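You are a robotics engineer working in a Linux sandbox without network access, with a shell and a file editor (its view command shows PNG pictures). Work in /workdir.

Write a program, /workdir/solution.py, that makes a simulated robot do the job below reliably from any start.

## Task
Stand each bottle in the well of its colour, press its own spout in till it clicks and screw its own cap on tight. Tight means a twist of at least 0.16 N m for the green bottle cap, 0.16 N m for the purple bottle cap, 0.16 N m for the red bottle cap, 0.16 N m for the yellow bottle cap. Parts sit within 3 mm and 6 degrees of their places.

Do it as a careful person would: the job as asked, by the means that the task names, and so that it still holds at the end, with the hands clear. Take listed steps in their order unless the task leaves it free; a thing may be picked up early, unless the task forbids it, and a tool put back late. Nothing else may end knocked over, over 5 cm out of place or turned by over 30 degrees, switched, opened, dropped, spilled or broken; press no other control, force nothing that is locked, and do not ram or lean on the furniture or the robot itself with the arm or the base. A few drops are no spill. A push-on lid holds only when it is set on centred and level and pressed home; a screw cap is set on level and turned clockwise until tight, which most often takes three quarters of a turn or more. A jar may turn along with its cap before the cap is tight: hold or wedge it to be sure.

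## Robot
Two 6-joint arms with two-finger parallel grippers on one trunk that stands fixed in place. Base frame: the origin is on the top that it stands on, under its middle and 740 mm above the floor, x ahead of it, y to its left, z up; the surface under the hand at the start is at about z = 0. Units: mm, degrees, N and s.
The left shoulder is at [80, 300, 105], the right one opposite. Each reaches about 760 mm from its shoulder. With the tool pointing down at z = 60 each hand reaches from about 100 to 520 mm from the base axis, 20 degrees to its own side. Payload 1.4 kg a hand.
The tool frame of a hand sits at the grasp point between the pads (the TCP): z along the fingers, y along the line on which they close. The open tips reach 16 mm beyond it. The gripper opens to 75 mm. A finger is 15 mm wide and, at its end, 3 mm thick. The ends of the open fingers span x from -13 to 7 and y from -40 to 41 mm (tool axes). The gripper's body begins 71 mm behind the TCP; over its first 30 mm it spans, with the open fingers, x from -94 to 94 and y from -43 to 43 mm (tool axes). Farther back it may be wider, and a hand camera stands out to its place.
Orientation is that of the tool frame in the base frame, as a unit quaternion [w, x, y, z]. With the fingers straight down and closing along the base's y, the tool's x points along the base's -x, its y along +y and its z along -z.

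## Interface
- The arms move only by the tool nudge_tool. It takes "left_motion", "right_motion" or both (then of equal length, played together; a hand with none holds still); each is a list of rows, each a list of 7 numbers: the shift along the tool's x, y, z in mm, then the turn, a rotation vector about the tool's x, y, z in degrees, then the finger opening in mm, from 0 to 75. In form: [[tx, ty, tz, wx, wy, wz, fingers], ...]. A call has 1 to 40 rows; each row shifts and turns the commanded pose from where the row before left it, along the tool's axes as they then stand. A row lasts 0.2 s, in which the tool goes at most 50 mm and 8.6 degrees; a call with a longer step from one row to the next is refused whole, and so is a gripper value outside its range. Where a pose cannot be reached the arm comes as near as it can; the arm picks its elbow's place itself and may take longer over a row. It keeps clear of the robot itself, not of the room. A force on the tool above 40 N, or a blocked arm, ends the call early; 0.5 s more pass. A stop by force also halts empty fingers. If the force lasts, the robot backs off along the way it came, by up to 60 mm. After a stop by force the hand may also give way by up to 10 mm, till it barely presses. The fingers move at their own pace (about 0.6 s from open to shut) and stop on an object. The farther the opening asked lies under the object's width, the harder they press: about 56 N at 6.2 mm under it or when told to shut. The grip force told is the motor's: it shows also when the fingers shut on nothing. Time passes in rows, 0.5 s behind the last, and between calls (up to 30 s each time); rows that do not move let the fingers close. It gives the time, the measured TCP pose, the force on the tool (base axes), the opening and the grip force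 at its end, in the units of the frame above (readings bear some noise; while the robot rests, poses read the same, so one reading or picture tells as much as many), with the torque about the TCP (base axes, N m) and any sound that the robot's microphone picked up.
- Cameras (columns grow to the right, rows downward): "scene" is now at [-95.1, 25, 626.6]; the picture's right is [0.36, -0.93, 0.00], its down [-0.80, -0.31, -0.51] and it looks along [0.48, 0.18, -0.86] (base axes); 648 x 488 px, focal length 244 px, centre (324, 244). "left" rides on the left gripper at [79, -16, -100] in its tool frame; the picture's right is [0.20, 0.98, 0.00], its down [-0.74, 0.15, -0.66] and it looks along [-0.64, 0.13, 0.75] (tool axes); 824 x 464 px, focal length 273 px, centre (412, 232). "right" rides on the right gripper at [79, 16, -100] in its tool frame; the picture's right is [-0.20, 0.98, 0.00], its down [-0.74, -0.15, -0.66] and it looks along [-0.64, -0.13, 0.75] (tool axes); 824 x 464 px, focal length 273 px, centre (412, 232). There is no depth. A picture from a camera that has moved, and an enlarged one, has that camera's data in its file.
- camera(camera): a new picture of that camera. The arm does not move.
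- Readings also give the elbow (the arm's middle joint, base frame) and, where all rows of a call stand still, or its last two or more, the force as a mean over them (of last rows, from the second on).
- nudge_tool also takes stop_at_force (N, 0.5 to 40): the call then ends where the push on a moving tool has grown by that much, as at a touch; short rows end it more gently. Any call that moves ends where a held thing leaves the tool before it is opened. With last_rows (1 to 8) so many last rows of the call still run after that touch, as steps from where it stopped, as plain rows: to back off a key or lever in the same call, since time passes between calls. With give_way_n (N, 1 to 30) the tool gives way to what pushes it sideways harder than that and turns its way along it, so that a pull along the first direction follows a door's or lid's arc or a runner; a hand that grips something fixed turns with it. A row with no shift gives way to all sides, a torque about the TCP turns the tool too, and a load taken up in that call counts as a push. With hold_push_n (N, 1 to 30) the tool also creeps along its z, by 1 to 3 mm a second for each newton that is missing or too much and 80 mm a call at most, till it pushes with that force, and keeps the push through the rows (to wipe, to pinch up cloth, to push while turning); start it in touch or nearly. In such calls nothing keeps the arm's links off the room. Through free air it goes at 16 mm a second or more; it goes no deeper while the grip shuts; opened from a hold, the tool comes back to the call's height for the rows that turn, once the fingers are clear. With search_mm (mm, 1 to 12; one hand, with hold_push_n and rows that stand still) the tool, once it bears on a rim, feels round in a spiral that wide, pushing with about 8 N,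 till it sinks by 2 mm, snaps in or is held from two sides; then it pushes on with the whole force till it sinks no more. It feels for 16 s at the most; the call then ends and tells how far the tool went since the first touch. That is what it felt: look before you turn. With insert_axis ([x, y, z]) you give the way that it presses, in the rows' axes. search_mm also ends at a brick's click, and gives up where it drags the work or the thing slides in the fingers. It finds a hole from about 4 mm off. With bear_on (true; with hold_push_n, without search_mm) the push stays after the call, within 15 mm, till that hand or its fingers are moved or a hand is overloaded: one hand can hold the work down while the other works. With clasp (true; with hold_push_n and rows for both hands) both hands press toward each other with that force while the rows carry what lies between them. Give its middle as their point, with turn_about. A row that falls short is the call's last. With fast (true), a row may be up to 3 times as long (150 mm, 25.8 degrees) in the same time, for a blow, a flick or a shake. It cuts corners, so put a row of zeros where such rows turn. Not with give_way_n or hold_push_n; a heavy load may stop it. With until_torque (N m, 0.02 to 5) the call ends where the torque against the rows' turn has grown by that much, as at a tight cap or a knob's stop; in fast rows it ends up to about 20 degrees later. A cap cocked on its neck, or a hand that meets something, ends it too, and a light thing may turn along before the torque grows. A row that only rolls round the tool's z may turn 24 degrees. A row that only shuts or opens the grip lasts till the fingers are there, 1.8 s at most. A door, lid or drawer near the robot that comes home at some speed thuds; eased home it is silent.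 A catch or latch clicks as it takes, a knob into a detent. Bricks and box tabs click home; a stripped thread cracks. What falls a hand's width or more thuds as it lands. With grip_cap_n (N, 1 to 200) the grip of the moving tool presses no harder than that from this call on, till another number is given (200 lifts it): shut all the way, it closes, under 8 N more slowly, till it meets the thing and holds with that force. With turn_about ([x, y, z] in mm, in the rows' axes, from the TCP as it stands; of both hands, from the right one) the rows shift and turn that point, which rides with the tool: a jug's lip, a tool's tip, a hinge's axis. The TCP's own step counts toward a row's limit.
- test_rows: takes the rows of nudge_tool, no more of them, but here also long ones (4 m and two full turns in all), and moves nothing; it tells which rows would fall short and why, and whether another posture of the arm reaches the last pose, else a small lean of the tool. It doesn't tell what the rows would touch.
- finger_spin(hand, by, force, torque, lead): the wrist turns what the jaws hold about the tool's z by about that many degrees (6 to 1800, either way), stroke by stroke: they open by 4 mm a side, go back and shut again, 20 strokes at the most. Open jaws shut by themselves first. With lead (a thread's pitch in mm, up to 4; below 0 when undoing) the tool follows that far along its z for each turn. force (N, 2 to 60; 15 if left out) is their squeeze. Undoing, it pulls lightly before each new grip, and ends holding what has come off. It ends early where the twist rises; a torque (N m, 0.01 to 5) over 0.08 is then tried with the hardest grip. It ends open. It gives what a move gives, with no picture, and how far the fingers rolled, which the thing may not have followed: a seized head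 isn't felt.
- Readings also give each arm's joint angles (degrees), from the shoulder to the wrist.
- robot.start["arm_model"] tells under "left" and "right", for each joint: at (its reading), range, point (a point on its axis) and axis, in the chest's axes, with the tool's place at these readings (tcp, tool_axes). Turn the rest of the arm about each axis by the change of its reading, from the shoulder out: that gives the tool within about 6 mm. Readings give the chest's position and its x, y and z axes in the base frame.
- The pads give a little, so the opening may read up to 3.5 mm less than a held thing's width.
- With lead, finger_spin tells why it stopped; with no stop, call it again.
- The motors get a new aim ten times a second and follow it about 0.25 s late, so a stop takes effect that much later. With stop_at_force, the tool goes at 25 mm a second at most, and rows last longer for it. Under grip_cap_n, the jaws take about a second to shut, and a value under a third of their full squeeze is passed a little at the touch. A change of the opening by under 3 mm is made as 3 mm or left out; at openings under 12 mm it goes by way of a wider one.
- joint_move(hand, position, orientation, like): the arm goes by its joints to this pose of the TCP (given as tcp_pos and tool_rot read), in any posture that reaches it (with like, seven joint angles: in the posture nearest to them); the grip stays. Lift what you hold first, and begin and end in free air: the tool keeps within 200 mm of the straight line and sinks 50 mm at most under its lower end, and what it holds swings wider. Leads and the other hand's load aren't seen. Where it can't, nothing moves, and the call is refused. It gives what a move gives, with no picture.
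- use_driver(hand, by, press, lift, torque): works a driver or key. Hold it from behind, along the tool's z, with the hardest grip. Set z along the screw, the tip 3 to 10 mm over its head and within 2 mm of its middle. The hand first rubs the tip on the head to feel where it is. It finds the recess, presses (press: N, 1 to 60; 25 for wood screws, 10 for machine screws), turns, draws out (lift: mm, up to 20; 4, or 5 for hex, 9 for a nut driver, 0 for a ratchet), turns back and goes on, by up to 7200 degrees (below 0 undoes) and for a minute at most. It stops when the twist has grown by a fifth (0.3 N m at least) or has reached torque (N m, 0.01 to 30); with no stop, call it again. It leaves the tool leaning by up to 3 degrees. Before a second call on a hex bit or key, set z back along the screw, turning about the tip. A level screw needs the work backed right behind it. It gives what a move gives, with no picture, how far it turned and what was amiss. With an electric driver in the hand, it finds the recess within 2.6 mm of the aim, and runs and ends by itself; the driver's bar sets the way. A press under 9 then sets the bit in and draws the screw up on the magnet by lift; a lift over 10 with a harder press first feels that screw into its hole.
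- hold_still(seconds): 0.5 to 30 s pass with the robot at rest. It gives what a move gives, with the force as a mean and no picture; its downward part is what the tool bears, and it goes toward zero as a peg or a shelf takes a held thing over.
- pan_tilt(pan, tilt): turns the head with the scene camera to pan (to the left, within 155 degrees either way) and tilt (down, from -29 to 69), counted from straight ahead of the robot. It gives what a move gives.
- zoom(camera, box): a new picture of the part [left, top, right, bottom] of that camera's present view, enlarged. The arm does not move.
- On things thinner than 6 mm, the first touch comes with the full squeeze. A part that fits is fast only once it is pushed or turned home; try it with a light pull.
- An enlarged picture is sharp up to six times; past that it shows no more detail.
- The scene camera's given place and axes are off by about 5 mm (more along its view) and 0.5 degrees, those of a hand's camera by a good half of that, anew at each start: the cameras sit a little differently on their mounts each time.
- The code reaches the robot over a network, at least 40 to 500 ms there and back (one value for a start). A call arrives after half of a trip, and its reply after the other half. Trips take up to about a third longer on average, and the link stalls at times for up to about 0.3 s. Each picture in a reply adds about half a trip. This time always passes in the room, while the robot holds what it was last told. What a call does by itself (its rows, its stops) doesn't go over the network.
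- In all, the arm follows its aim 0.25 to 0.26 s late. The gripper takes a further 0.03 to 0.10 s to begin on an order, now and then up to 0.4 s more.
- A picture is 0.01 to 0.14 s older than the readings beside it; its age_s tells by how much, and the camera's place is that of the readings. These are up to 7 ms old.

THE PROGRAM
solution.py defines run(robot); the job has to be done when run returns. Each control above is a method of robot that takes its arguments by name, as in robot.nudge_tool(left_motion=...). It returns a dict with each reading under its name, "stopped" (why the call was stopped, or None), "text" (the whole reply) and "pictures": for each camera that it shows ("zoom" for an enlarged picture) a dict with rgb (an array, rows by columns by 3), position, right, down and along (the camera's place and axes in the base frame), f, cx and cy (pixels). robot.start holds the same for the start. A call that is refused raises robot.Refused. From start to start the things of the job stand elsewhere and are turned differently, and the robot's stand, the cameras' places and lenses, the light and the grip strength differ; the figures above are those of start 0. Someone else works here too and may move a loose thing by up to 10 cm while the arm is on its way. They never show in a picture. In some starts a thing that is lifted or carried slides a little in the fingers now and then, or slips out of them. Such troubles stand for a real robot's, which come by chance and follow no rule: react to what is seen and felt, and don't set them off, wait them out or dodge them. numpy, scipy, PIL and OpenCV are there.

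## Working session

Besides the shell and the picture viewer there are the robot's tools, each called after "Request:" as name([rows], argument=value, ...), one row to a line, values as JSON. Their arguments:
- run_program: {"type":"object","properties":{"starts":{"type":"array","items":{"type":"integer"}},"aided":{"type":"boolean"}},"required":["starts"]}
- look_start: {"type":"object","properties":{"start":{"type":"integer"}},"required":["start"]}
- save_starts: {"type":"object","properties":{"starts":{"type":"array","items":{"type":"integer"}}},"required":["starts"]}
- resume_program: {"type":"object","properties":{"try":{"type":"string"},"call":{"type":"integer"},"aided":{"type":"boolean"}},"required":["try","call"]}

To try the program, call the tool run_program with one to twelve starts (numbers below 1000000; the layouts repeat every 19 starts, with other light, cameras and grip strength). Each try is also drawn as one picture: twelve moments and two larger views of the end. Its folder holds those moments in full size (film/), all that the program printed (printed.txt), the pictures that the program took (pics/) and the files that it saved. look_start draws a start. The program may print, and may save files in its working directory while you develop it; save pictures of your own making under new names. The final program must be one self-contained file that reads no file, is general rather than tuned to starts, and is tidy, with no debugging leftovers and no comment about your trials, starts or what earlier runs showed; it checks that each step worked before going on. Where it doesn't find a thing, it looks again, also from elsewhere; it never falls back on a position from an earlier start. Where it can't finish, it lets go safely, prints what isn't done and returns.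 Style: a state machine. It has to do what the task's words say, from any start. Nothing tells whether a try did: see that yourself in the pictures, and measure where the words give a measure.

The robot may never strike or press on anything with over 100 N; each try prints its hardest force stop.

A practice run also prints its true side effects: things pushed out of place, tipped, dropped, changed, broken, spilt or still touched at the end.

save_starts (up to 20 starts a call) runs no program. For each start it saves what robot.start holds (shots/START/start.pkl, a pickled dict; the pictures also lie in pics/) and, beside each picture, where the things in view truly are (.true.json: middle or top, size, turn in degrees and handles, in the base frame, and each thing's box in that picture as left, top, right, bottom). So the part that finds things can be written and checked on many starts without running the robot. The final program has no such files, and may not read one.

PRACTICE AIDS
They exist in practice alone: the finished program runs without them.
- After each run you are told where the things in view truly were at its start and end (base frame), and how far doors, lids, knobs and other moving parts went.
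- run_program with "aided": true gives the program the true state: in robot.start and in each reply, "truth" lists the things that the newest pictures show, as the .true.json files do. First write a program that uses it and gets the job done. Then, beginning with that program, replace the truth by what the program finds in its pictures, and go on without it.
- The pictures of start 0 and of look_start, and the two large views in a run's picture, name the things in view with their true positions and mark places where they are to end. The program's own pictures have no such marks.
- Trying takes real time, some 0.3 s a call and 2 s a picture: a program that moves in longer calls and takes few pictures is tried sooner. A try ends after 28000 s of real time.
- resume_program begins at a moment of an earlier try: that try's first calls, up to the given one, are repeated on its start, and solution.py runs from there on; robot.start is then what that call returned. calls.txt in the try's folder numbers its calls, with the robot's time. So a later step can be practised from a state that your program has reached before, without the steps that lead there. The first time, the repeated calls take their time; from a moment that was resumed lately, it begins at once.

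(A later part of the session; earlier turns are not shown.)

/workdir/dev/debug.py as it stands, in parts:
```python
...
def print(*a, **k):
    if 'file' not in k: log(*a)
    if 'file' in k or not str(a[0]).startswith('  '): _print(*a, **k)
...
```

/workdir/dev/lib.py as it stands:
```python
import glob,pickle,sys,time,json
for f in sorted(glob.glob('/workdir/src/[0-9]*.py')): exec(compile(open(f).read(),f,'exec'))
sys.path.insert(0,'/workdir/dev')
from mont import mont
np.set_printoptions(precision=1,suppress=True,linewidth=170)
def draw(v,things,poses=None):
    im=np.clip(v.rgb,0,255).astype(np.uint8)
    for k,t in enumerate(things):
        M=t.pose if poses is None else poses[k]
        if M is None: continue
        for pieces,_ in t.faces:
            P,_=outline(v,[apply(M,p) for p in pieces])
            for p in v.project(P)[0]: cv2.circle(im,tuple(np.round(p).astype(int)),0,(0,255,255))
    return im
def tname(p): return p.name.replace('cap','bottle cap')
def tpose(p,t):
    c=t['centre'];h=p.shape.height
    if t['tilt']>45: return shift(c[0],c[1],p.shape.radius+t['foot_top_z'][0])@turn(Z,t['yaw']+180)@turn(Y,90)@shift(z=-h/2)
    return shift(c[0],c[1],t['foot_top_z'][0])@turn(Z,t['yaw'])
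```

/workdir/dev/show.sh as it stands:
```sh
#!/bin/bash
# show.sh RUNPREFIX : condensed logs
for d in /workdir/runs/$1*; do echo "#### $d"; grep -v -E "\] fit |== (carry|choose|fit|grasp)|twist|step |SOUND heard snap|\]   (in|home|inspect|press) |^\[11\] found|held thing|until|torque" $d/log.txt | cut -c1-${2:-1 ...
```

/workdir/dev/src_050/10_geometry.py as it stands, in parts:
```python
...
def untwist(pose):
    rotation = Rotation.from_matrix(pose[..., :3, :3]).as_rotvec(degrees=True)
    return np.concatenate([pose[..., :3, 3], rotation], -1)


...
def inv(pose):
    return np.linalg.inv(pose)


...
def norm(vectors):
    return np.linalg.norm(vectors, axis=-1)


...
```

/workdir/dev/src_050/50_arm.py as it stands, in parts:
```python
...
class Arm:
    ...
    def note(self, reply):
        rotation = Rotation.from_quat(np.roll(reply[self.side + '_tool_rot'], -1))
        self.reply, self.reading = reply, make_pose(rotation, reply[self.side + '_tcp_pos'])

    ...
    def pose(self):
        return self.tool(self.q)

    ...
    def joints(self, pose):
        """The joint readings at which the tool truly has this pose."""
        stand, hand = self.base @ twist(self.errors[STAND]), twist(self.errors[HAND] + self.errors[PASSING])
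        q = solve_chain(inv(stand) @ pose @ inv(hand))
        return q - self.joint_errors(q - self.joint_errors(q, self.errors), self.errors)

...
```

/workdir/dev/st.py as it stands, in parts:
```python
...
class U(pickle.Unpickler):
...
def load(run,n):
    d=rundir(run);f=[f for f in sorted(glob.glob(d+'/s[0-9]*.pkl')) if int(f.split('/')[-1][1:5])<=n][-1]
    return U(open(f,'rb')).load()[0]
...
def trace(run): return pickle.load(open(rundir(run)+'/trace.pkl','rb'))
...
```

Request:
run_program(starts=[213,232,251,270,289,308,327,346])

```text
start 213: the program ran to its end; ended at 458 s after 268 calls; force stops 0; side effects: none; picture: runs/061_start213/film.png
truly, at the start (base frame, mm): green bottle middle [294.0, 461.0, 44.0], turned 31.0 degrees; purple bottle middle [659.0, 442.0, 44.0], turned -116.0 degrees; red bottle middle [363.0, 351.0, 44.0], turned 180.0 degrees; green spout middle [297.0, 141.0, 11.0], turned -116.0 degrees; green bottle cap middle [560.0, 96.0, 16.0], turned 51.0 degrees; purple spout middle [324.0, -50.0, 11.0], turned -56.0 degrees; purple bottle cap middle [264.0, 241.0, 16.0], turned 139.0 degrees; red spout middle [492.0, 9.0, 11.0], turned -106.0 degrees; red bottle cap middle [359.0, 249.0, 16.0], turned 14.0 degrees; yellow spout middle [509.0, 365.0, 11.0], turned -144.0 degrees; yellow bottle cap middle [237.0, -170.0, 16.0], turned -142.0 degrees; spout board middle [175.0, 23.0, 8.0], turned -135.0 degrees; bottle leaflet middle [675.0, -52.0, 133.0], turned -141.0 degrees
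truly, at the end (base frame, mm): green bottle middle [527.0, 261.0, 52.0], turned -45.0 degrees; purple bottle middle [477.0, 211.0, 52.0], turned -135.0 degrees; red bottle middle [425.0, 160.0, 52.0], turned 135.0 degrees; yellow bottle middle [375.0, 110.0, 52.0], turned 45.0 degrees; green spout middle [297.0, 141.0, 11.0], turned -116.0 degrees; green bottle cap middle [560.0, 96.0, 16.0], turned 51.0 degrees; purple spout middle [324.0, -50.0, 11.0], turned -56.0 degrees; purple bottle cap middle [264.0, 241.0, 16.0], turned 139.0 degrees; red spout middle [451.0, 53.0, 11.0], turned 159.0 degrees; red bottle cap middle [359.0, 249.0, 16.0], turned 14.0 degrees; yellow spout middle [509.0, 365.0, 11.0], turned -144.0 degrees; yellow bottle cap middle [237.0, -170.0, 16.0], turned -142.0 degrees; spout board middle [175.0, 23.0, 8.0], turned -135.0 degrees; bottle leaflet middle [675.0, -52.0, 133.0], turned -141.0 degrees
grasp: the left arm was stopped: stopped in row 5 (left hand): the held thing left the tool; the commanded pose is now the measured one
calls 268 done gb pb rb yb

start 232: the program ran to its end; ended at 1525 s after 763 calls; force stops 0; side effects: none; picture: runs/061_start232/film.png
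truly, at the start (base frame, mm): green bottle middle [294.0, 461.0, 44.0], turned 31.0 degrees; purple bottle middle [659.0, 442.0, 44.0], turned -116.0 degrees; red bottle middle [363.0, 351.0, 44.0], turned 180.0 degrees; green spout middle [297.0, 141.0, 11.0], turned -116.0 degrees; green bottle cap middle [560.0, 96.0, 16.0], turned 51.0 degrees; purple spout middle [324.0, -50.0, 11.0], turned -56.0 degrees; purple bottle cap middle [264.0, 241.0, 16.0], turned 139.0 degrees; red spout middle [492.0, 9.0, 11.0], turned -106.0 degrees; red bottle cap middle [359.0, 249.0, 16.0], turned 14.0 degrees; yellow spout middle [509.0, 365.0, 11.0], turned -144.0 degrees; yellow bottle cap middle [237.0, -170.0, 16.0], turned -142.0 degrees; spout board middle [175.0, 23.0, 8.0], turned -135.0 degrees; bottle leaflet middle [675.0, -52.0, 133.0], turned -141.0 degrees
truly, at the end (base frame, mm): green bottle middle [528.0, 262.0, 52.0], turned -47.0 degrees; purple bottle middle [477.0, 211.0, 52.0], turned -137.0 degrees; red bottle middle [426.0, 160.0, 52.0], turned 133.0 degrees; yellow bottle middle [826.0, 449.0, 44.0], turned 78.0 degrees; green bottle cap middle [528.0, 262.0, 101.0], turned 150.0 degrees; purple bottle cap middle [477.0, 211.0, 101.0], turned 23.0 degrees; red bottle cap middle [426.0, 160.0, 101.0], turned -136.0 degrees; yellow spout middle [509.0, 365.0, 11.0], turned -144.0 degrees; yellow bottle cap middle [237.0, -170.0, 16.0], turned -142.0 degrees
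approach: the purple bottle keeps moving
grasp: the left arm was stopped: stopped in row 5 (left hand): the held thing left the tool; the commanded pose is now the measured one
Not done: yellow bottle, yellow cap, yellow spout
calls 763 done gb pb rb gc pc rc gs ps rs

start 251: the program ran to its end; ended at 414 s after 242 calls; force stops 0; side effects: none; picture: runs/061_start251/film.png
truly, at the start (base frame, mm): green bottle middle [294.0, 461.0, 44.0], turned 31.0 degrees; purple bottle middle [659.0, 442.0, 44.0], turned -116.0 degrees; red bottle middle [363.0, 351.0, 44.0], turned 180.0 degrees; green spout middle [297.0, 141.0, 11.0], turned -116.0 degrees; green bottle cap middle [560.0, 96.0, 16.0], turned 51.0 degrees; purple spout middle [324.0, -50.0, 11.0], turned -56.0 degrees; purple bottle cap middle [264.0, 241.0, 16.0], turned 139.0 degrees; red spout middle [492.0, 9.0, 11.0], turned -106.0 degrees; red bottle cap middle [359.0, 249.0, 16.0], turned 14.0 degrees; yellow spout middle [509.0, 365.0, 11.0], turned -144.0 degrees; yellow bottle cap middle [237.0, -170.0, 16.0], turned -142.0 degrees; spout board middle [175.0, 23.0, 8.0], turned -135.0 degrees; bottle leaflet middle [675.0, -52.0, 133.0], turned -141.0 degrees
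truly, at the end (base frame, mm): green bottle middle [527.0, 261.0, 52.0], turned -45.0 degrees; purple bottle middle [477.0, 211.0, 52.0], turned -135.0 degrees; red bottle middle [425.0, 160.0, 52.0], turned 135.0 degrees; yellow bottle middle [374.0, 109.0, 52.0], turned 45.0 degrees; green spout middle [297.0, 141.0, 11.0], turned -116.0 degrees; green bottle cap middle [560.0, 96.0, 16.0], turned 51.0 degrees; purple spout middle [324.0, -50.0, 11.0], turned -56.0 degrees; purple bottle cap middle [264.0, 241.0, 16.0], turned 139.0 degrees; red spout middle [492.0, 9.0, 11.0], turned -106.0 degrees; red bottle cap middle [359.0, 249.0, 16.0], turned 14.0 degrees; yellow spout middle [509.0, 365.0, 11.0], turned -144.0 degrees; yellow bottle cap middle [237.0, -170.0, 16.0], turned -142.0 degrees; spout board middle [175.0, 23.0, 8.0], turned -135.0 degrees; bottle leaflet middle [675.0, -52.0, 133.0], turned -141.0 degrees
calls 242 done gb pb rb yb

start 270: the program ran to its end; ended at 592 s after 365 calls; force stops 0; side effects: none; picture: runs/061_start270/film.png
truly, at the start (base frame, mm): green bottle middle [294.0, 461.0, 44.0], turned 31.0 degrees; purple bottle middle [659.0, 442.0, 44.0], turned -116.0 degrees; red bottle middle [363.0, 351.0, 44.0], turned 180.0 degrees; green spout middle [297.0, 141.0, 11.0], turned -116.0 degrees; green bottle cap middle [560.0, 96.0, 16.0], turned 51.0 degrees; purple spout middle [324.0, -50.0, 11.0], turned -56.0 degrees; purple bottle cap middle [264.0, 241.0, 16.0], turned 139.0 degrees; red spout middle [492.0, 9.0, 11.0], turned -106.0 degrees; red bottle cap middle [359.0, 249.0, 16.0], turned 14.0 degrees; yellow spout middle [509.0, 365.0, 11.0], turned -144.0 degrees; yellow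 bottle cap middle [237.0, -170.0, 16.0], turned -142.0 degrees; spout board middle [175.0, 23.0, 8.0], turned -135.0 degrees; bottle leaflet middle [675.0, -52.0, 133.0], turned -141.0 degrees
truly, at the end (base frame, mm): green bottle middle [527.0, 261.0, 52.0], turned -45.0 degrees; purple bottle middle [477.0, 211.0, 52.0], turned -135.0 degrees; red bottle middle [426.0, 160.0, 52.0], turned 135.0 degrees; yellow bottle middle [375.0, 109.0, 52.0], turned -135.0 degrees; green spout middle [297.0, 141.0, 11.0], turned -116.0 degrees; green bottle cap middle [560.0, 96.0, 16.0], turned 51.0 degrees; purple spout middle [284.0, -73.0, 11.0], turned 34.0 degrees; purple bottle cap middle [264.0, 241.0, 16.0], turned 139.0 degrees; red spout middle [492.0, 9.0, 11.0], turned -106.0 degrees; red bottle cap middle [359.0, 249.0, 16.0], turned 14.0 degrees; yellow spout middle [509.0, 365.0, 11.0], turned -144.0 degrees; yellow bottle cap middle [237.0, -170.0, 16.0], turned -142.0 degrees; spout board middle [175.0, 23.0, 8.0], turned -135.0 degrees; bottle leaflet middle [676.0, -53.0, 133.0], turned -140.0 degrees
grasp: the left arm was stopped: stopped in row 5 (left hand): the held thing left the tool; the commanded pose is now the measured one
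carry: the left arm was stopped: stopped in row 21 (left hand): the held thing left the tool; the commanded pose is now the measured one
lay_down: the yellow bottle has slid too far to be laid down here
calls 365 done gb pb rb yb

start 289: the program ran to its end; ended at 434 s after 249 calls; force stops 0; side effects: none; picture: runs/061_start289/film.png
truly, at the start (base frame, mm): green bottle middle [294.0, 461.0, 44.0], turned 31.0 degrees; purple bottle middle [659.0, 442.0, 44.0], turned -116.0 degrees; red bottle middle [363.0, 351.0, 44.0], turned 180.0 degrees; green spout middle [297.0, 141.0, 11.0], turned -116.0 degrees; green bottle cap middle [560.0, 96.0, 16.0], turned 51.0 degrees; purple spout middle [324.0, -50.0, 11.0], turned -56.0 degrees; purple bottle cap middle [264.0, 241.0, 16.0], turned 139.0 degrees; red spout middle [492.0, 9.0, 11.0], turned -106.0 degrees; red bottle cap middle [359.0, 249.0, 16.0], turned 14.0 degrees; yellow spout middle [509.0, 365.0, 11.0], turned -144.0 degrees; yellow bottle cap middle [237.0, -170.0, 16.0], turned -142.0 degrees; spout board middle [175.0, 23.0, 8.0], turned -135.0 degrees; bottle leaflet middle [675.0, -52.0, 133.0], turned -141.0 degrees
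truly, at the end (base frame, mm): green bottle middle [527.0, 262.0, 52.0], turned -44.0 degrees; purple bottle middle [477.0, 211.0, 52.0], turned -135.0 degrees; red bottle middle [426.0, 159.0, 52.0], turned 135.0 degrees; yellow bottle middle [374.0, 109.0, 52.0], turned 45.0 degrees; green spout middle [297.0, 141.0, 11.0], turned -116.0 degrees; green bottle cap middle [560.0, 96.0, 16.0], turned 51.0 degrees; purple spout middle [324.0, -50.0, 11.0], turned -56.0 degrees; purple bottle cap middle [264.0, 241.0, 16.0], turned 139.0 degrees; red spout middle [492.0, 9.0, 11.0], turned -106.0 degrees; red bottle cap middle [359.0, 249.0, 16.0], turned 14.0 degrees; yellow spout middle [509.0, 365.0, 11.0], turned -144.0 degrees; yellow bottle cap middle [237.0, -170.0, 16.0], turned -142.0 degrees; spout board middle [175.0, 23.0, 8.0], turned -135.0 degrees; bottle leaflet middle [675.0, -52.0, 133.0], turned -141.0 degrees
calls 249 done gb pb rb yb

start 308: the program ran to its end; ended at 434 s after 254 calls; force stops 0; side effects: none; picture: runs/061_start308/film.png
truly, at the start (base frame, mm): green bottle middle [294.0, 461.0, 44.0], turned 31.0 degrees; purple bottle middle [659.0, 442.0, 44.0], turned -116.0 degrees; red bottle middle [363.0, 351.0, 44.0], turned 180.0 degrees; green spout middle [297.0, 141.0, 11.0], turned -116.0 degrees; green bottle cap middle [560.0, 96.0, 16.0], turned 51.0 degrees; purple spout middle [324.0, -50.0, 11.0], turned -56.0 degrees; purple bottle cap middle [264.0, 241.0, 16.0], turned 139.0 degrees; red spout middle [492.0, 9.0, 11.0], turned -106.0 degrees; red bottle cap middle [359.0, 249.0, 16.0], turned 14.0 degrees; yellow spout middle [509.0, 365.0, 11.0], turned -144.0 degrees; yellow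 bottle cap middle [237.0, -170.0, 16.0], turned -142.0 degrees; spout board middle [175.0, 23.0, 8.0], turned -135.0 degrees; bottle leaflet middle [675.0, -52.0, 133.0], turned -141.0 degrees
truly, at the end (base frame, mm): green bottle middle [527.0, 261.0, 52.0], turned -45.0 degrees; purple bottle middle [477.0, 211.0, 52.0], turned -134.0 degrees; red bottle middle [426.0, 159.0, 52.0], turned 135.0 degrees; yellow bottle middle [375.0, 109.0, 52.0], turned 45.0 degrees; green spout middle [297.0, 141.0, 11.0], turned -116.0 degrees; green bottle cap middle [560.0, 96.0, 16.0], turned 51.0 degrees; purple spout middle [324.0, -50.0, 11.0], turned -56.0 degrees; purple bottle cap middle [264.0, 241.0, 16.0], turned 139.0 degrees; red spout middle [492.0, 9.0, 11.0], turned -106.0 degrees; red bottle cap middle [359.0, 249.0, 16.0], turned 14.0 degrees; yellow spout middle [509.0, 365.0, 11.0], turned -144.0 degrees; yellow bottle cap middle [237.0, -170.0, 16.0], turned -142.0 degrees; spout board middle [175.0, 23.0, 8.0], turned -135.0 degrees; bottle leaflet middle [675.0, -52.0, 133.0], turned -141.0 degrees
calls 254 done gb pb rb yb

start 327: the program ran to its end; ended at 434 s after 240 calls; force stops 0; side effects: none; picture: runs/061_start327/film.png
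truly, at the start (base frame, mm): green bottle middle [294.0, 461.0, 44.0], turned 31.0 degrees; purple bottle middle [659.0, 442.0, 44.0], turned -116.0 degrees; red bottle middle [363.0, 351.0, 44.0], turned 180.0 degrees; green spout middle [297.0, 141.0, 11.0], turned -116.0 degrees; green bottle cap middle [560.0, 96.0, 16.0], turned 51.0 degrees; purple spout middle [324.0, -50.0, 11.0], turned -56.0 degrees; purple bottle cap middle [264.0, 241.0, 16.0], turned 139.0 degrees; red spout middle [492.0, 9.0, 11.0], turned -106.0 degrees; red bottle cap middle [359.0, 249.0, 16.0], turned 14.0 degrees; yellow spout middle [509.0, 365.0, 11.0], turned -144.0 degrees; yellow bottle cap middle [237.0, -170.0, 16.0], turned -142.0 degrees; spout board middle [175.0, 23.0, 8.0], turned -135.0 degrees; bottle leaflet middle [675.0, -52.0, 133.0], turned -141.0 degrees
truly, at the end (base frame, mm): green bottle middle [527.0, 262.0, 52.0], turned -45.0 degrees; purple bottle middle [477.0, 210.0, 52.0], turned -134.0 degrees; red bottle middle [425.0, 160.0, 52.0], turned 135.0 degrees; yellow bottle middle [374.0, 109.0, 52.0], turned 45.0 degrees; green spout middle [297.0, 141.0, 11.0], turned -116.0 degrees; green bottle cap middle [560.0, 96.0, 16.0], turned 51.0 degrees; purple spout middle [324.0, -50.0, 11.0], turned -56.0 degrees; purple bottle cap middle [264.0, 241.0, 16.0], turned 139.0 degrees; red spout middle [492.0, 9.0, 11.0], turned -106.0 degrees; red bottle cap middle [359.0, 249.0, 16.0], turned 14.0 degrees; yellow spout middle [509.0, 365.0, 11.0], turned -144.0 degrees; yellow bottle cap middle [237.0, -170.0, 16.0], turned -142.0 degrees; spout board middle [175.0, 23.0, 8.0], turned -135.0 degrees; bottle leaflet middle [675.0, -52.0, 133.0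], turned -141.0 degrees
calls 240 done gb pb rb yb

start 346: the program ran to its end; ended at 516 s after 287 calls; force stops 0; side effects: none; picture: runs/061_start346/film.png
truly, at the start (base frame, mm): green bottle middle [294.0, 461.0, 44.0], turned 31.0 degrees; purple bottle middle [659.0, 442.0, 44.0], turned -116.0 degrees; red bottle middle [363.0, 351.0, 44.0], turned 180.0 degrees; green spout middle [297.0, 141.0, 11.0], turned -116.0 degrees; green bottle cap middle [560.0, 96.0, 16.0], turned 51.0 degrees; purple spout middle [324.0, -50.0, 11.0], turned -56.0 degrees; purple bottle cap middle [264.0, 241.0, 16.0], turned 139.0 degrees; red spout middle [492.0, 9.0, 11.0], turned -106.0 degrees; red bottle cap middle [359.0, 249.0, 16.0], turned 14.0 degrees; yellow spout middle [509.0, 365.0, 11.0], turned -144.0 degrees; yellow bottle cap middle [237.0, -170.0, 16.0], turned -142.0 degrees; spout board middle [175.0, 23.0, 8.0], turned -135.0 degrees; bottle leaflet middle [675.0, -52.0, 133.0], turned -141.0 degrees
truly, at the end (base frame, mm): green bottle middle [527.0, 261.0, 52.0], turned -45.0 degrees; purple bottle middle [477.0, 211.0, 52.0], turned -136.0 degrees; red bottle middle [426.0, 160.0, 52.0], turned 135.0 degrees; yellow bottle middle [374.0, 109.0, 52.0], turned 45.0 degrees; green spout middle [297.0, 141.0, 11.0], turned -116.0 degrees; green bottle cap middle [560.0, 96.0, 16.0], turned 51.0 degrees; purple spout middle [324.0, -50.0, 11.0], turned -56.0 degrees; purple bottle cap middle [264.0, 241.0, 16.0], turned 139.0 degrees; red spout middle [492.0, 9.0, 11.0], turned -106.0 degrees; red bottle cap middle [359.0, 249.0, 16.0], turned 14.0 degrees; yellow spout middle [509.0, 365.0, 11.0], turned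 -144.0 degrees; yellow bottle cap middle [237.0, -170.0, 16.0], turned -142.0 degrees; spout board middle [175.0, 23.0, 8.0], turned -135.0 degrees; bottle leaflet middle [675.0, -52.0, 133.0], turned -141.0 degrees
grasp: the left arm was stopped: stopped in row 5 (left hand): the held thing left the tool; the commanded pose is now the measured one
calls 287 done gb pb rb yb
```

```bash
cd /workdir && cat > dev/rolled.py <<'E'
exec(open('dev/st.py').read())
for d in sorted(sum((glob.glob(f'runs/{p}*') for p in sys.argv[1:]),[])):
    run=d[5:]
    try: T=trace(run)
    except Exception: continue
    for f in sorted(glob.glob(d+'/s*_grasp.pkl')):
        n0=int(f.split('/')[-1][1:5])
        try: job=U(open(f,'rb')).load()[0]
        except Exception as e: continue
        m=job.move
        if not m.hold.roll and m.hold.width!=21.5: continue
        print(run,n0,'roll',m.hold.roll,'cost',m.hold.cost,'part',m.part.pose[:2,3],'q',m.arm.joints(m.tool))
        k=0
        for n,h,kw,r in T:
            if n>n0 and (k or 'grip_cap_n' in kw):
                m.arm.note(r);k+=1;e=untwist(inv(m.tool)@m.arm.pose)
                print('    ',n,kw.get('grip_cap_n',''),'dz',(m.arm.pose-m.tool)[2,3].round(1),'off',e[:3],e[3:],'w',r[h+'_grip_width'],r[h+'_finger_force'],'LEFT' if r['stopped'] else '')
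                if k>2 or r['stopped']: break
E
python dev/rolled.py 061 036 037 046_start156 2>&1 | cut -c1-150
```

```text
036_start42 170 roll -25 cost 4 part [813.9 490.1] q [ 12.8  79.8 -62.4 -13.3   7.4 -24.2]
     186 4 dz 2.4 off [-2.6 -0.2  0. ] [ 0.2 -0.4 -0.3] w 21.7 5.8 
     187  dz 3.1 off [ -2.7   0.1 -11.8] [-0.6  1.3 -0. ] w 21.7 6.4 
     188 200 dz 3.0 off [ -2.5   0.  -12.8] [-0.8  1.9  0.1] w 21.0 48.9 
036_start61 174 roll -25 cost 5.5 part [812.1 483.4] q [ 12.8  78.9 -61.5 -12.8   7.5 -24.5]
     191 4 dz 1.8 off [-1.9 -0.2  0.3] [ 0.4 -0.6 -0. ] w 24.7 7.2 
     192  dz 6.1 off [ -5.9  -0.4 -10.1] [-0.7  0.9  0.1] w 21.3 2.7 
     193 200 dz 7.1 off [ -6.9  -0.7 -10. ] [-0.4  0.9  0.2] w 20.5 48.4 
036_start80 171 roll -25 cost 14 part [809.7 479.3] q [ 16.4  80.1 -63.8 -11.8  -7.5 -23.3]
     187 4 dz 2.6 off [-2.8 -0.2  0.4] [ 0.  -0.7  0.4] w 23.8 4.6 
     188  dz 5.1 off [-4.2 -1.8 -9.4] [-0.5  0.6  0.2] w 23.5 3.7 
     189 200 dz 6.8 off [-5.7 -2.5 -9.9] [-0.6  0.7  0.2] w 21.2 51.1 
036_start99 214 roll -25 cost 5.5 part [814.7 471. ] q [ 12.5  79.6 -63.1 -11.6   8.8 -24.7]
     225 4 dz 2.7 off [-2.5 -1.1  0.3] [ 0.2 -0.5 -0.2] w 23.9 6.2 
     226  dz 4.3 off [ -3.4  -1.4 -10.5] [-0.4  0.9  0. ] w 23.9 5.4 
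     227 200 dz 5.4 off [ -4.6  -1.5 -10.4] [-0.6  0.9  0.1] w 22.1 43.2 
037_start114 217 roll 0.0 cost 3.75 part [709.  122.3] q [-10.9  54.  -37.2  13.  -18.8  13.1]
     229 200 dz -0.3 off [-0.1  0.7  0.8] [ 0.1 -0.1  0.1] w 20.7 56.1 
     230  dz 14.8 off [ -4.6  -2.5 -21.6] [ 0.2  2.2 -0.9] w 20.7 56.3 
     232  dz 33.6 off [ 113.3 -252.7 -263.4] [-16.3   2.4  -9. ] w 20.7 56.5 
037_start118 220 roll -25 cost 5.5 part [810.  480.2] q [ 12.6  79.  -61.6 -12.8   8.2 -24.2]
     238 4 dz 1.1 off [-1.7  1.1  0.1] [ 0.1 -0.2 -0.1] w 24.8 6.6 
     239  dz 7.5 off [ -7.   -1.4 -11.7] [-0.5  1.2  0.4] w 21.7 6.1 
     240 200 dz 6.6 off [ -6.4  -0.4 -11.5] [-0.6  1.3  0. ] w 21.3 48.4 
037_start121 174 roll 0.0 cost 4.0 part [774. 371.] q [  3.6  61.1 -41.7   0.8   6.6  -1.6]
     187 200 dz -0.3 off [0.1 1.2 0.6] [-0.3 -0.2  0. ] w 20.6 56.2 
     188  dz 17.5 off [-10.6   2.7 -22.1] [-0.3  1.9  0.2] w 20.6 56.1 
     190  dz 33.8 off [ 119.6 -166.5 -426.7] [23.6  1.1  9.7] w 20.6 56.3 
037_start123 188 roll 0.0 cost 4.0 part [767.3 357.3] q [  3.7  59.1 -37.2  -1.3   2.7  -1.6]
     200 200 dz 0.4 off [-0.5 -0.2  0.5] [-0.1  0.   0.2] w 20.5 60.6 
     201  dz 17.3 off [-10.1  -0.1 -22.8] [0.  2.2 0.3] w 20.5 60.0 
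     203  dz 35.5 off [  70.6 -107.1 -299.6] [47.9  1.7 16.5] w 20.5 60.4 
037_start125 171 roll 0.0 cost 4.0 part [787.3 249.4] q [ -4.6  67.2 -53.5   6.8  -2.1   0.6]
     182 200 dz -0.4 off [ 0.6 -0.1 -0.5] [-0.2  0.   0.1] w 21.0 56.0 
     183  dz 16.7 off [ -9.4  -0.7 -23.1] [-0.2  2.2 -0. ] w 21.0 56.0 
     185  dz 34.2 off [  71.3  -51.5 -296. ] [64.7  1.6 23.4] w 21.0 56.1 
046_start156 211 roll -25 cost 5.5 part [814.1 487.2] q [ 12.1  80.  -63.2 -12.4  10.1 -24.2]
     228 4 dz 5.4 off [-4.9 -2.4  0.4] [ 0.5 -1.1 -0.2] w 22.0 1.4 
     229  dz 5.9 off [ -5.6  -0.6 -10. ] [-0.6  0.7  0.2] w 21.6 3.1 
     230 200 dz 5.5 off [ -5.3  -0.4 -10. ] [-0.4  0.8  0.3] w 20.2 46.2 
061_start213 170 roll -25 cost 4 part [811.3 489.2] q [ 12.8  81.  -65.5 -11.    7.6 -24.2]
     185 4 dz 2.2 off [-2.5  0.2  0.3] [ 0.3 -0.7  0.3] w 24.6 2.4 
     186  dz 16.9 off [-15.3  -6.8  -3.5] [-0.2  0.3  0.4] w 0.0 8.8 LEFT
061_start213 198 roll -25 cost 6.5 part [815.3 474.8] q [ 11.2  80.  -63.6 -11.8   9.9 -24.4]
     212 4 dz 3.1 off [-2.1 -2.8  0.4] [ 0.1 -0.7 -0.3] w 22.6 20.3 
     213  dz 5.3 off [-5.  -1.4 -2.8] [-0.9  1.3  0.1] w 22.6 5.0 
     214 15 dz 5.4 off [-5.1 -1.4 -2.7] [-0.8  1.4  0.3] w 22.2 13.3 
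061_start232 192 roll -25 cost 6.5 part [808.2 479.1] q [ 12.4  79.1 -61.9 -12.6   9.5 -24.6]
     207 4 dz -0.4 off [ 0.7 -0.4 -0.4] [-0.1 -0.2 -0. ] w 25.6 3.1 
     208  dz 18.1 off [-15.9  -8.2  -3.8] [-0.2  0.6  0.1] w 0.0 4.2 LEFT
061_start251 176 roll -25 cost 6.5 part [808.4 489.5] q [ 12.8  78.7 -60.7 -13.9   7.6 -24.1]
     187 4 dz 1.8 off [-1.9 -0.1  0.5] [-0.1 -0.1 -0. ] w 24.7 7.3 
     188  dz 5.1 off [-4.8 -1.1 -3.6] [-1.   1.7  0.2] w 23.9 2.5 
     189 15 dz 5.4 off [-5.1 -1.3 -3.5] [-0.9  1.6  0.2] w 23.1 12.6 
061_start270 183 roll -25 cost 6.5 part [798.2 487.3] q [ 12.6  79.2 -62.2 -12.3   8.2 -24.3]
     198 4 dz 5.1 off [-5.  -1.7  1.6] [ 0.5 -0.7 -0.2] w 23.9 3.7 
     199  dz 25.5 off [-23.7  -9.5  -1.9] [0.1 0.1 0.1] w 0.0 26.0 LEFT
061_start270 211 roll -25 cost 6.5 part [801.7 472.9] q [  9.8  81.  -65.9 -10.3  16.1 -24.9]
     227 4 dz 5.2 off [-5.1 -1.4  0.6] [ 0.3 -0.8 -0.1] w 21.6 7.0 
     228  dz 6.7 off [-6.3 -1.9 -3.7] [-0.8  1.6  0.6] w 21.2 4.8 
     229 15 dz 6.8 off [-6.3 -2.1 -3.7] [-0.9  1.7  0.5] w 20.8 14.1 
061_start289 174 roll -25 cost 4 part [814.7 479.3] q [ 12.7  81.3 -66.4 -10.3   8.  -24.2]
     193 4 dz 4.1 off [-4.5 -0.3  1. ] [ 0.1 -0.8  0.2] w 23.2 6.0 
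     194  dz 10.5 off [-10.2  -2.6  -3.5] [-1.   1.6  0.4] w 22.9 3.4 
     195 15 dz 7.9 off [-7.7 -1.9 -3.5] [-1.1  2.   0.6] w 22.1 11.2 
061_start308 181 roll -25 cost 4 part [811.2 484.3] q [ 12.7  80.8 -65.  -11.5   7.7 -24.1]
     192 4 dz 2.0 off [-2.  -0.6  0.4] [-0.2 -0.4 -0. ] w 24.6 4.7 
     193  dz 9.2 off [-7.8 -4.4 -5.1] [-0.8  1.6  0.4] w 21.4 5.8 
     194 15 dz 9.8 off [-8.6 -4.2 -5.4] [-0.9  1.4  0.4] w 21.4 14.5 
061_start327 169 roll -25 cost 6.5 part [810.3 480.7] q [ 12.5  80.  -63.4 -12.3   9.3 -24.8]
     182 4 dz -0.8 off [ 1.1 -0.6  0.3] [-0.  -0.1  0. ] w 26.2 3.4 
     183  dz 6.3 off [-5.1 -3.4 -4.1] [-1.1  2.4  0.6] w 22.4 6.3 
     184 15 dz 7.7 off [-6.8 -3.1 -4. ] [-1.1  2.   0.5] w 22.4 14.4 
061_start346 181 roll -25 cost 4 part [813.9 483.8] q [ 13.3  81.7 -67.1  -9.8   5.4 -24.4]
     199 4 dz 0.9 off [-0.5 -1.3  1.4] [ 0.1 -0.4  0.1] w 25.6 3.8 
     200  dz 22.4 off [-19.7 -10.4  -2.8] [-0.1  0.   0.1] w 0.0 3.1 LEFT
061_start346 212 roll -25 cost 10 part [823.2 457.3] q [ 11.3  81.1 -65.9 -10.3   4.9 -24.4]
     226 4 dz 3.6 off [-3.5 -1.1  0.9] [ 0.3 -1.   0.3] w 22.5 6.9 
     227  dz 6.0 off [-5.4 -2.2 -3.1] [-0.9  1.4  0.6] w 21.8 4.0 
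     228 15 dz 8.2 off [-7.4 -3.1 -4. ] [-0.9  1.9  0.5] w 20.8 10.0 
```

```bash
cd /workdir; python dev/rolled.py 033 034_start61 035 2>&1 | cut -c1-150 | head -30; for r in 033 035; do grep -v "\] fit" runs/${r}_start61/log.txt | cut -c1-150 | tail -6; done; sh dev/show.sh 061_start270 140 | tail -22
```

```text
Traceback (most recent call last):
  File "/workdir/dev/rolled.py", line 11, in <module>
    if not m.hold.roll and m.hold.width!=21.5: continue
           ^^^^^^^^^^^
AttributeError: 'Hold' object has no attribute 'roll'
[205] == choose t=0 cpu=1
[207] == approach yellow bottle left stage cost 28.2 w21.5 o37.5 pitch 2 t=0 cpu=3
[210] == choose t=0 cpu=4
[212] == approach yellow bottle left stage cost 18.4 w21.5 o37.5 pitch 11 t=0 cpu=9
[214] == choose t=0 cpu=9
[205] == touch t=0 cpu=1
[27] == calibrate t=0 cpu=10
[42] == approach red bottle left  cost 2.1 w36 o50.0 pitch 70 t=0 cpu=13
[83] == approach green bottle left  cost 2.3 w36 o50.0 pitch 70 t=0 cpu=15
[128] == approach purple bottle left  cost 3.7 w36 o50.0 pitch 40 t=0 cpu=17
[177] == approach yellow bottle left stage cost 30.1 w21.5 o35.5 pitch 3 t=0 cpu=21
[199] == recover t=320 cpu=22
[205] changed yellow bottle [798.2 487.2  44. ] [802.2 471.6  44. ] dot 1.0 ev 0.00
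[205] == approach yellow bottle left stage cost 19.5 w21.5 o35.5 pitch 3 t=0 cpu=25
[233] == recover t=393 cpu=30
[239] found yellow bottle [429.8 -61.4  18. ] tilt 90 ev 0.00
[239] == approach yellow bottle right stage cost 11.0 w36 o50.0 pitch 80 t=0 cpu=32
[261] == lay_down t=440 cpu=33
[274] == approach yellow bottle right  cost 3.6 w36 o50.0 pitch 60 t=0 cpu=35
[277] changed yellow bottle [ 376.1 -138.1   17.9] [407.  -71.1  18. ] dot 1.0 ev 0.00
[279] == approach yellow bottle right stage cost 10.3 w36 o50.0 pitch 80 t=0 cpu=36
[299] == lay_down t=502 cpu=37
[300] lay_down: the yellow bottle has slid too far to be laid down here
[300] == recover t=0 cpu=38
[302] == lay_down t=509 cpu=39
[315] changed yellow bottle [ 370.7 -116.    44. ] [ 373.8 -119.3   18. ] dot 0.0 ev 0.00
[317] changed purple spout [314.2 -48.7  10.2] [275.  -74.   10.2] dot 1.0 ev 0.00
[317] == approach yellow bottle right  cost 6.1 w36 o60.0 pitch 60 t=0 cpu=40
```

```bash
cd /workdir && cat > dev/raw.sh <<'E'
cat > solution.py <<F
import numpy as np
UP,BACK,SIDE=np.array([[-.9,-.42,-.095],[.09,.04,-.995],[-.42,.9,0]])
def run(robot):
    p0=np.array(robot.start['left_tcp_pos']);out=[]
    def go(up=0,back=0,side=0,cap=None):
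        v=up*UP+back*BACK+side*SIDE;n=int(np.linalg.norm(v)/8)+1
        r=robot.nudge_tool(left_motion=[[*(v/n).tolist(),0,0,0,0]]*n+[[0]*7]*(2 if cap else 1),**({'grip_cap_n':cap} if cap else {}))
        out.append(f"w{r['left_grip_width']} F{r['left_finger_force']:.0f} dz{r['left_tcp_pos'][2]-p0[2]:.0f}")
        if r['stopped']: raise RuntimeError
    try:
        $1
        go(20,60);go(0,60);go();robot.camera(camera='left')
    except RuntimeError: out.append('LOST')
    print(' | '.join(out))
F
E
sh dev/raw.sh "go(cap=15);go(20,10);go(15,7.5)"
```

```text
(no output)
```

Request:
resume_program(try="061_start213", call=185)

```text
start 213: the program ran to its end; ended at 325 s after 4 calls; force stops 0; side effects: none; picture: runs/062_start213/film.png
truly, at the start (base frame, mm): green bottle middle [294.0, 461.0, 44.0], turned 31.0 degrees; purple bottle middle [659.0, 442.0, 44.0], turned -116.0 degrees; red bottle middle [363.0, 351.0, 44.0], turned 180.0 degrees; green spout middle [297.0, 141.0, 11.0], turned -116.0 degrees; green bottle cap middle [560.0, 96.0, 16.0], turned 51.0 degrees; purple spout middle [324.0, -50.0, 11.0], turned -56.0 degrees; purple bottle cap middle [264.0, 241.0, 16.0], turned 139.0 degrees; red spout middle [492.0, 9.0, 11.0], turned -106.0 degrees; red bottle cap middle [359.0, 249.0, 16.0], turned 14.0 degrees; yellow spout middle [509.0, 365.0, 11.0], turned -144.0 degrees; yellow bottle cap middle [237.0, -170.0, 16.0], turned -142.0 degrees; spout board middle [175.0, 23.0, 8.0], turned -135.0 degrees; bottle leaflet middle [675.0, -52.0, 133.0], turned -141.0 degrees
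truly, at the end (base frame, mm): green bottle middle [527.0, 261.0, 52.0], turned -45.0 degrees; purple bottle middle [477.0, 211.0, 52.0], turned -135.0 degrees; red bottle middle [425.0, 160.0, 52.0], turned 135.0 degrees; yellow bottle middle [735.0, 389.0, 18.0], turned -32.0 degrees; green spout middle [297.0, 141.0, 11.0], turned -116.0 degrees; green bottle cap middle [560.0, 96.0, 16.0], turned 51.0 degrees; purple spout middle [324.0, -50.0, 11.0], turned -56.0 degrees; purple bottle cap middle [264.0, 241.0, 16.0], turned 139.0 degrees; red spout middle [492.0, 9.0, 11.0], turned -106.0 degrees; red bottle cap middle [359.0, 249.0, 16.0], turned 14.0 degrees; yellow spout middle [509.0, 365.0, 11.0], turned -144.0 degrees; yellow bottle cap middle [237.0, -170.0, 16.0], turned -142.0 degrees
w24.0 F13 dz0 | w23.6 F11 dz2 | w22.4 F15 dz8 | w0.0 F4 dz40 | LOST
```

Request:
resume_program(try="061_start232", call=207)

```text
start 232: the program ran to its end; ended at 359 s after 7 calls; force stops 0; side effects: paste yellow is still touched; picture: runs/063_start232/film.png
truly, at the start (base frame, mm): green bottle middle [294.0, 461.0, 44.0], turned 31.0 degrees; purple bottle middle [659.0, 442.0, 44.0], turned -116.0 degrees; red bottle middle [363.0, 351.0, 44.0], turned 180.0 degrees; green spout middle [297.0, 141.0, 11.0], turned -116.0 degrees; green bottle cap middle [560.0, 96.0, 16.0], turned 51.0 degrees; purple spout middle [324.0, -50.0, 11.0], turned -56.0 degrees; purple bottle cap middle [264.0, 241.0, 16.0], turned 139.0 degrees; red spout middle [492.0, 9.0, 11.0], turned -106.0 degrees; red bottle cap middle [359.0, 249.0, 16.0], turned 14.0 degrees; yellow spout middle [509.0, 365.0, 11.0], turned -144.0 degrees; yellow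 bottle cap middle [237.0, -170.0, 16.0], turned -142.0 degrees; spout board middle [175.0, 23.0, 8.0], turned -135.0 degrees; bottle leaflet middle [675.0, -52.0, 133.0], turned -141.0 degrees
truly, at the end (base frame, mm): green bottle middle [528.0, 261.0, 52.0], turned -45.0 degrees; purple bottle middle [477.0, 211.0, 52.0], turned -136.0 degrees; red bottle middle [425.0, 160.0, 52.0], turned 135.0 degrees; yellow bottle middle [693.0, 417.0, 74.0], turned 72.0 degrees; green spout middle [297.0, 141.0, 11.0], turned -116.0 degrees; green bottle cap middle [560.0, 96.0, 16.0], turned 51.0 degrees; purple spout middle [324.0, -50.0, 11.0], turned -56.0 degrees; purple bottle cap middle [264.0, 241.0, 16.0], turned 139.0 degrees; red spout middle [492.0, 9.0, 11.0], turned -106.0 degrees; red bottle cap middle [359.0, 249.0, 16.0], turned 14.0 degrees; yellow spout middle [509.0, 365.0, 11.0], turned -144.0 degrees; yellow bottle cap middle [237.0, -170.0, 16.0], turned -142.0 degrees
w24.4 F10 dz2 | w22.6 F14 dz6 | w22.0 F11 dz11 | w22.0 F10 dz31 | w22.0 F10 dz31 | w22.0 F11 dz31
```

Request:
resume_program(try="061_start270", call=198)

```text
start 270: the program ran to its end; ended at 328 s after 7 calls; force stops 0; side effects: paste yellow is still touched; picture: runs/064_start270/film.png
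truly, at the start (base frame, mm): green bottle middle [294.0, 461.0, 44.0], turned 31.0 degrees; purple bottle middle [659.0, 442.0, 44.0], turned -116.0 degrees; red bottle middle [363.0, 351.0, 44.0], turned 180.0 degrees; green spout middle [297.0, 141.0, 11.0], turned -116.0 degrees; green bottle cap middle [560.0, 96.0, 16.0], turned 51.0 degrees; purple spout middle [324.0, -50.0, 11.0], turned -56.0 degrees; purple bottle cap middle [264.0, 241.0, 16.0], turned 139.0 degrees; red spout middle [492.0, 9.0, 11.0], turned -106.0 degrees; red bottle cap middle [359.0, 249.0, 16.0], turned 14.0 degrees; yellow spout middle [509.0, 365.0, 11.0], turned -144.0 degrees; yellow bottle cap middle [237.0, -170.0, 16.0], turned -142.0 degrees; spout board middle [175.0, 23.0, 8.0], turned -135.0 degrees; bottle leaflet middle [675.0, -52.0, 133.0], turned -141.0 degrees
truly, at the end (base frame, mm): green bottle middle [527.0, 261.0, 52.0], turned -45.0 degrees; purple bottle middle [477.0, 211.0, 52.0], turned -135.0 degrees; red bottle middle [426.0, 160.0, 52.0], turned 135.0 degrees; yellow bottle middle [690.0, 421.0, 76.0], turned 72.0 degrees; green spout middle [297.0, 141.0, 11.0], turned -116.0 degrees; green bottle cap middle [560.0, 96.0, 16.0], turned 51.0 degrees; purple spout middle [324.0, -50.0, 11.0], turned -56.0 degrees; purple bottle cap middle [264.0, 241.0, 16.0], turned 139.0 degrees; red spout middle [492.0, 9.0, 11.0], turned -106.0 degrees; red bottle cap middle [359.0, 249.0, 16.0], turned 14.0 degrees; yellow spout middle [509.0, 365.0, 11.0], turned -144.0 degrees; yellow bottle cap middle [237.0, -170.0, 16.0], turned -142.0 degrees
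w23.3 F13 dz-0 | w22.4 F13 dz3 | w22.2 F12 dz10 | w22.1 F12 dz32 | w22.1 F12 dz30 | w22.1 F12 dz30
```

Request:
resume_program(try="061_start346", call=199)

```text
start 346: the program ran to its end; ended at 366 s after 7 calls; force stops 0; side effects: paste yellow is still touched; picture: runs/065_start346/film.png
truly, at the start (base frame, mm): green bottle middle [294.0, 461.0, 44.0], turned 31.0 degrees; purple bottle middle [659.0, 442.0, 44.0], turned -116.0 degrees; red bottle middle [363.0, 351.0, 44.0], turned 180.0 degrees; green spout middle [297.0, 141.0, 11.0], turned -116.0 degrees; green bottle cap middle [560.0, 96.0, 16.0], turned 51.0 degrees; purple spout middle [324.0, -50.0, 11.0], turned -56.0 degrees; purple bottle cap middle [264.0, 241.0, 16.0], turned 139.0 degrees; red spout middle [492.0, 9.0, 11.0], turned -106.0 degrees; red bottle cap middle [359.0, 249.0, 16.0], turned 14.0 degrees; yellow spout middle [509.0, 365.0, 11.0], turned -144.0 degrees; yellow bottle cap middle [237.0, -170.0, 16.0], turned -142.0 degrees; spout board middle [175.0, 23.0, 8.0], turned -135.0 degrees; bottle leaflet middle [675.0, -52.0, 133.0], turned -141.0 degrees
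truly, at the end (base frame, mm): green bottle middle [527.0, 261.0, 52.0], turned -45.0 degrees; purple bottle middle [477.0, 211.0, 52.0], turned -136.0 degrees; red bottle middle [426.0, 160.0, 52.0], turned 135.0 degrees; yellow bottle middle [688.0, 423.0, 77.0], turned 77.0 degrees; green spout middle [297.0, 141.0, 11.0], turned -116.0 degrees; green bottle cap middle [560.0, 96.0, 16.0], turned 51.0 degrees; purple spout middle [324.0, -50.0, 11.0], turned -56.0 degrees; purple bottle cap middle [264.0, 241.0, 16.0], turned 139.0 degrees; red spout middle [492.0, 9.0, 11.0], turned -106.0 degrees; red bottle cap middle [359.0, 249.0, 16.0], turned 14.0 degrees; yellow spout middle [509.0, 365.0, 11.0], turned -144.0 degrees; yellow bottle cap middle [237.0, -170.0, 16.0], turned -142.0 degrees
w25.0 F12 dz0 | w22.7 F15 dz9 | w22.5 F14 dz10 | w22.5 F14 dz32 | w22.5 F14 dz34 | w22.5 F14 dz34
```

```bash
cd /workdir && sh dev/raw.sh "go(side=15);go(side=15);robot.camera(camera='left');go(cap=20);go(20,10);go(15,7.5)"
```

```text
(no output)
```

Request:
resume_program(try="061_start213", call=185)

```text
start 213: the program ran to its end; ended at 321 s after 2 calls; force stops 0; side effects: paste yellow is still touched; picture: runs/066_start213/film.png
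truly, at the start (base frame, mm): green bottle middle [294.0, 461.0, 44.0], turned 31.0 degrees; purple bottle middle [659.0, 442.0, 44.0], turned -116.0 degrees; red bottle middle [363.0, 351.0, 44.0], turned 180.0 degrees; green spout middle [297.0, 141.0, 11.0], turned -116.0 degrees; green bottle cap middle [560.0, 96.0, 16.0], turned 51.0 degrees; purple spout middle [324.0, -50.0, 11.0], turned -56.0 degrees; purple bottle cap middle [264.0, 241.0, 16.0], turned 139.0 degrees; red spout middle [492.0, 9.0, 11.0], turned -106.0 degrees; red bottle cap middle [359.0, 249.0, 16.0], turned 14.0 degrees; yellow spout middle [509.0, 365.0, 11.0], turned -144.0 degrees; yellow bottle cap middle [237.0, -170.0, 16.0], turned -142.0 degrees; spout board middle [175.0, 23.0, 8.0], turned -135.0 degrees; bottle leaflet middle [675.0, -52.0, 133.0], turned -141.0 degrees
truly, at the end (base frame, mm): green bottle middle [527.0, 261.0, 52.0], turned -45.0 degrees; purple bottle middle [477.0, 211.0, 52.0], turned -135.0 degrees; red bottle middle [425.0, 160.0, 52.0], turned 135.0 degrees; yellow bottle middle [811.0, 489.0, 49.0], turned 70.0 degrees; green spout middle [297.0, 141.0, 11.0], turned -116.0 degrees; green bottle cap middle [560.0, 96.0, 16.0], turned 51.0 degrees; purple spout middle [324.0, -50.0, 11.0], turned -56.0 degrees; purple bottle cap middle [264.0, 241.0, 16.0], turned 139.0 degrees; red spout middle [492.0, 9.0, 11.0], turned -106.0 degrees; red bottle cap middle [359.0, 249.0, 16.0], turned 14.0 degrees; yellow spout middle [509.0, 365.0, 11.0], turned -144.0 degrees; yellow bottle cap middle [237.0, -170.0, 16.0], turned -142.0 degrees
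w23.6 F4 dz1 | w21.8 F7 dz2 | LOST
```

Request:
resume_program(try="061_start232", call=207)

```text
start 232: the program ran to its end; ended at 363 s after 10 calls; force stops 0; side effects: paste yellow is still touched; picture: runs/067_start232/film.png
truly, at the start (base frame, mm): green bottle middle [294.0, 461.0, 44.0], turned 31.0 degrees; purple bottle middle [659.0, 442.0, 44.0], turned -116.0 degrees; red bottle middle [363.0, 351.0, 44.0], turned 180.0 degrees; green spout middle [297.0, 141.0, 11.0], turned -116.0 degrees; green bottle cap middle [560.0, 96.0, 16.0], turned 51.0 degrees; purple spout middle [324.0, -50.0, 11.0], turned -56.0 degrees; purple bottle cap middle [264.0, 241.0, 16.0], turned 139.0 degrees; red spout middle [492.0, 9.0, 11.0], turned -106.0 degrees; red bottle cap middle [359.0, 249.0, 16.0], turned 14.0 degrees; yellow spout middle [509.0, 365.0, 11.0], turned -144.0 degrees; yellow bottle cap middle [237.0, -170.0, 16.0], turned -142.0 degrees; spout board middle [175.0, 23.0, 8.0], turned -135.0 degrees; bottle leaflet middle [675.0, -52.0, 133.0], turned -141.0 degrees
truly, at the end (base frame, mm): green bottle middle [528.0, 261.0, 52.0], turned -45.0 degrees; purple bottle middle [477.0, 211.0, 52.0], turned -136.0 degrees; red bottle middle [425.0, 160.0, 52.0], turned 135.0 degrees; yellow bottle middle [679.0, 443.0, 75.0], turned 69.0 degrees; green spout middle [297.0, 141.0, 11.0], turned -116.0 degrees; green bottle cap middle [560.0, 96.0, 16.0], turned 51.0 degrees; purple spout middle [324.0, -50.0, 11.0], turned -56.0 degrees; purple bottle cap middle [264.0, 241.0, 16.0], turned 139.0 degrees; red spout middle [492.0, 9.0, 11.0], turned -106.0 degrees; red bottle cap middle [359.0, 249.0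, 16.0], turned 14.0 degrees; yellow spout middle [509.0, 365.0, 11.0], turned -144.0 degrees; yellow bottle cap middle [237.0, -170.0, 16.0], turned -142.0 degrees
w23.6 F4 dz4 | w22.6 F4 dz4 | w21.9 F17 dz4 | w21.4 F21 dz6 | w21.4 F21 dz14 | w21.4 F20 dz30 | w21.4 F20 dz31 | w21.4 F20 dz31
```

```bash
cd /workdir && cat > dev/tips.py <<'E'
from PIL import Image,ImageDraw;import glob,sys,numpy as np
T=[]
for r in sys.argv[1:]:
    for f in sorted(glob.glob(f'runs/{r}*/pics/*left.png')):
        if '/000_' in f: continue
        im=Image.open(f).convert('RGB').crop((320,110,560,320)).resize((360,315),Image.LANCZOS);ImageDraw.Draw(im).text((4,4),f[5:17]+f[-13:-9],fill=(255,255,0));T.append(np.array(im))
while len(T)%4: T.append(0*T[0])
Image.fromarray(np.vstack([np.hstack(T[i:i+4]) for i in range(0,len(T),4)])).save('v/m.png')
E
python dev/tips.py 063 064 065 066 067
```

```text
(no output)
```

View /workdir/v/m.png

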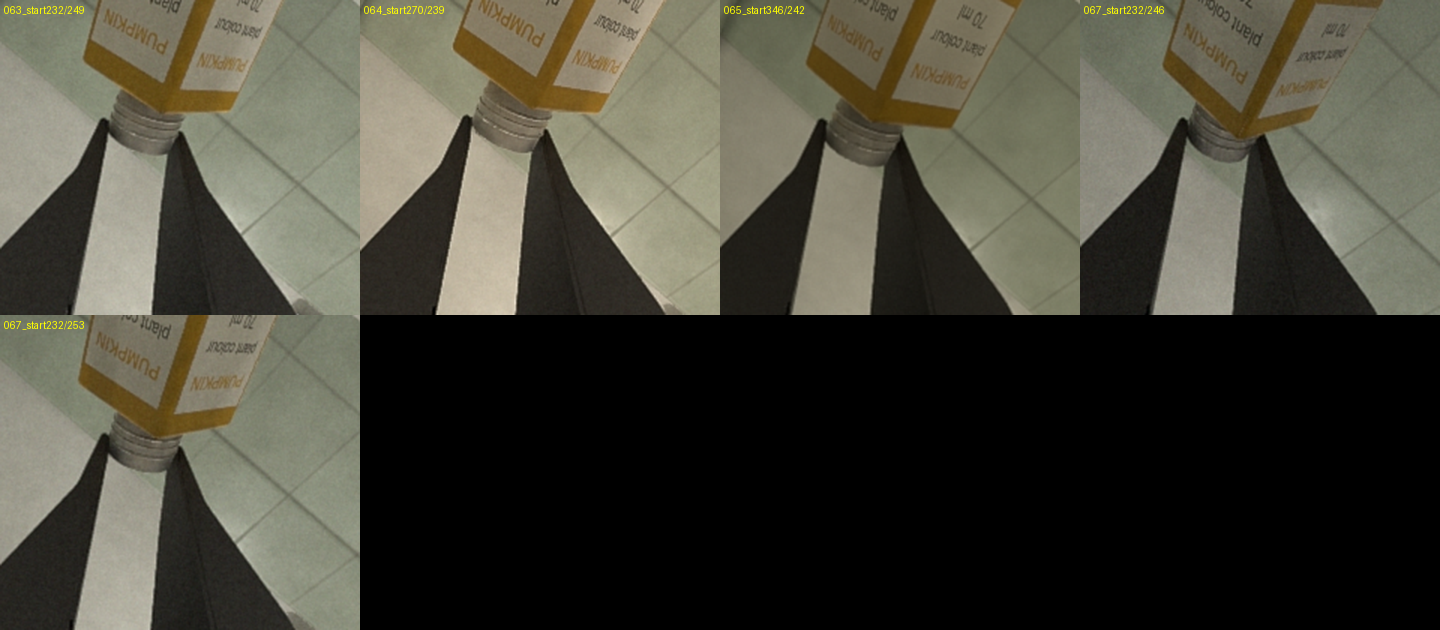

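```bash
cd /workdir && sed -i "s/if r\['stopped'\]: raise RuntimeError/if r['stopped']: out.append(r['stopped'][:90])\n        if r['left_grip_width']<10: raise RuntimeError/" dev/raw.sh && sh dev/raw.sh "go(side=15);go(side=15);robot.camera(camera='left');go(cap=20);go(20,10);go(15,7.5)"
```

```text
(no output)
```

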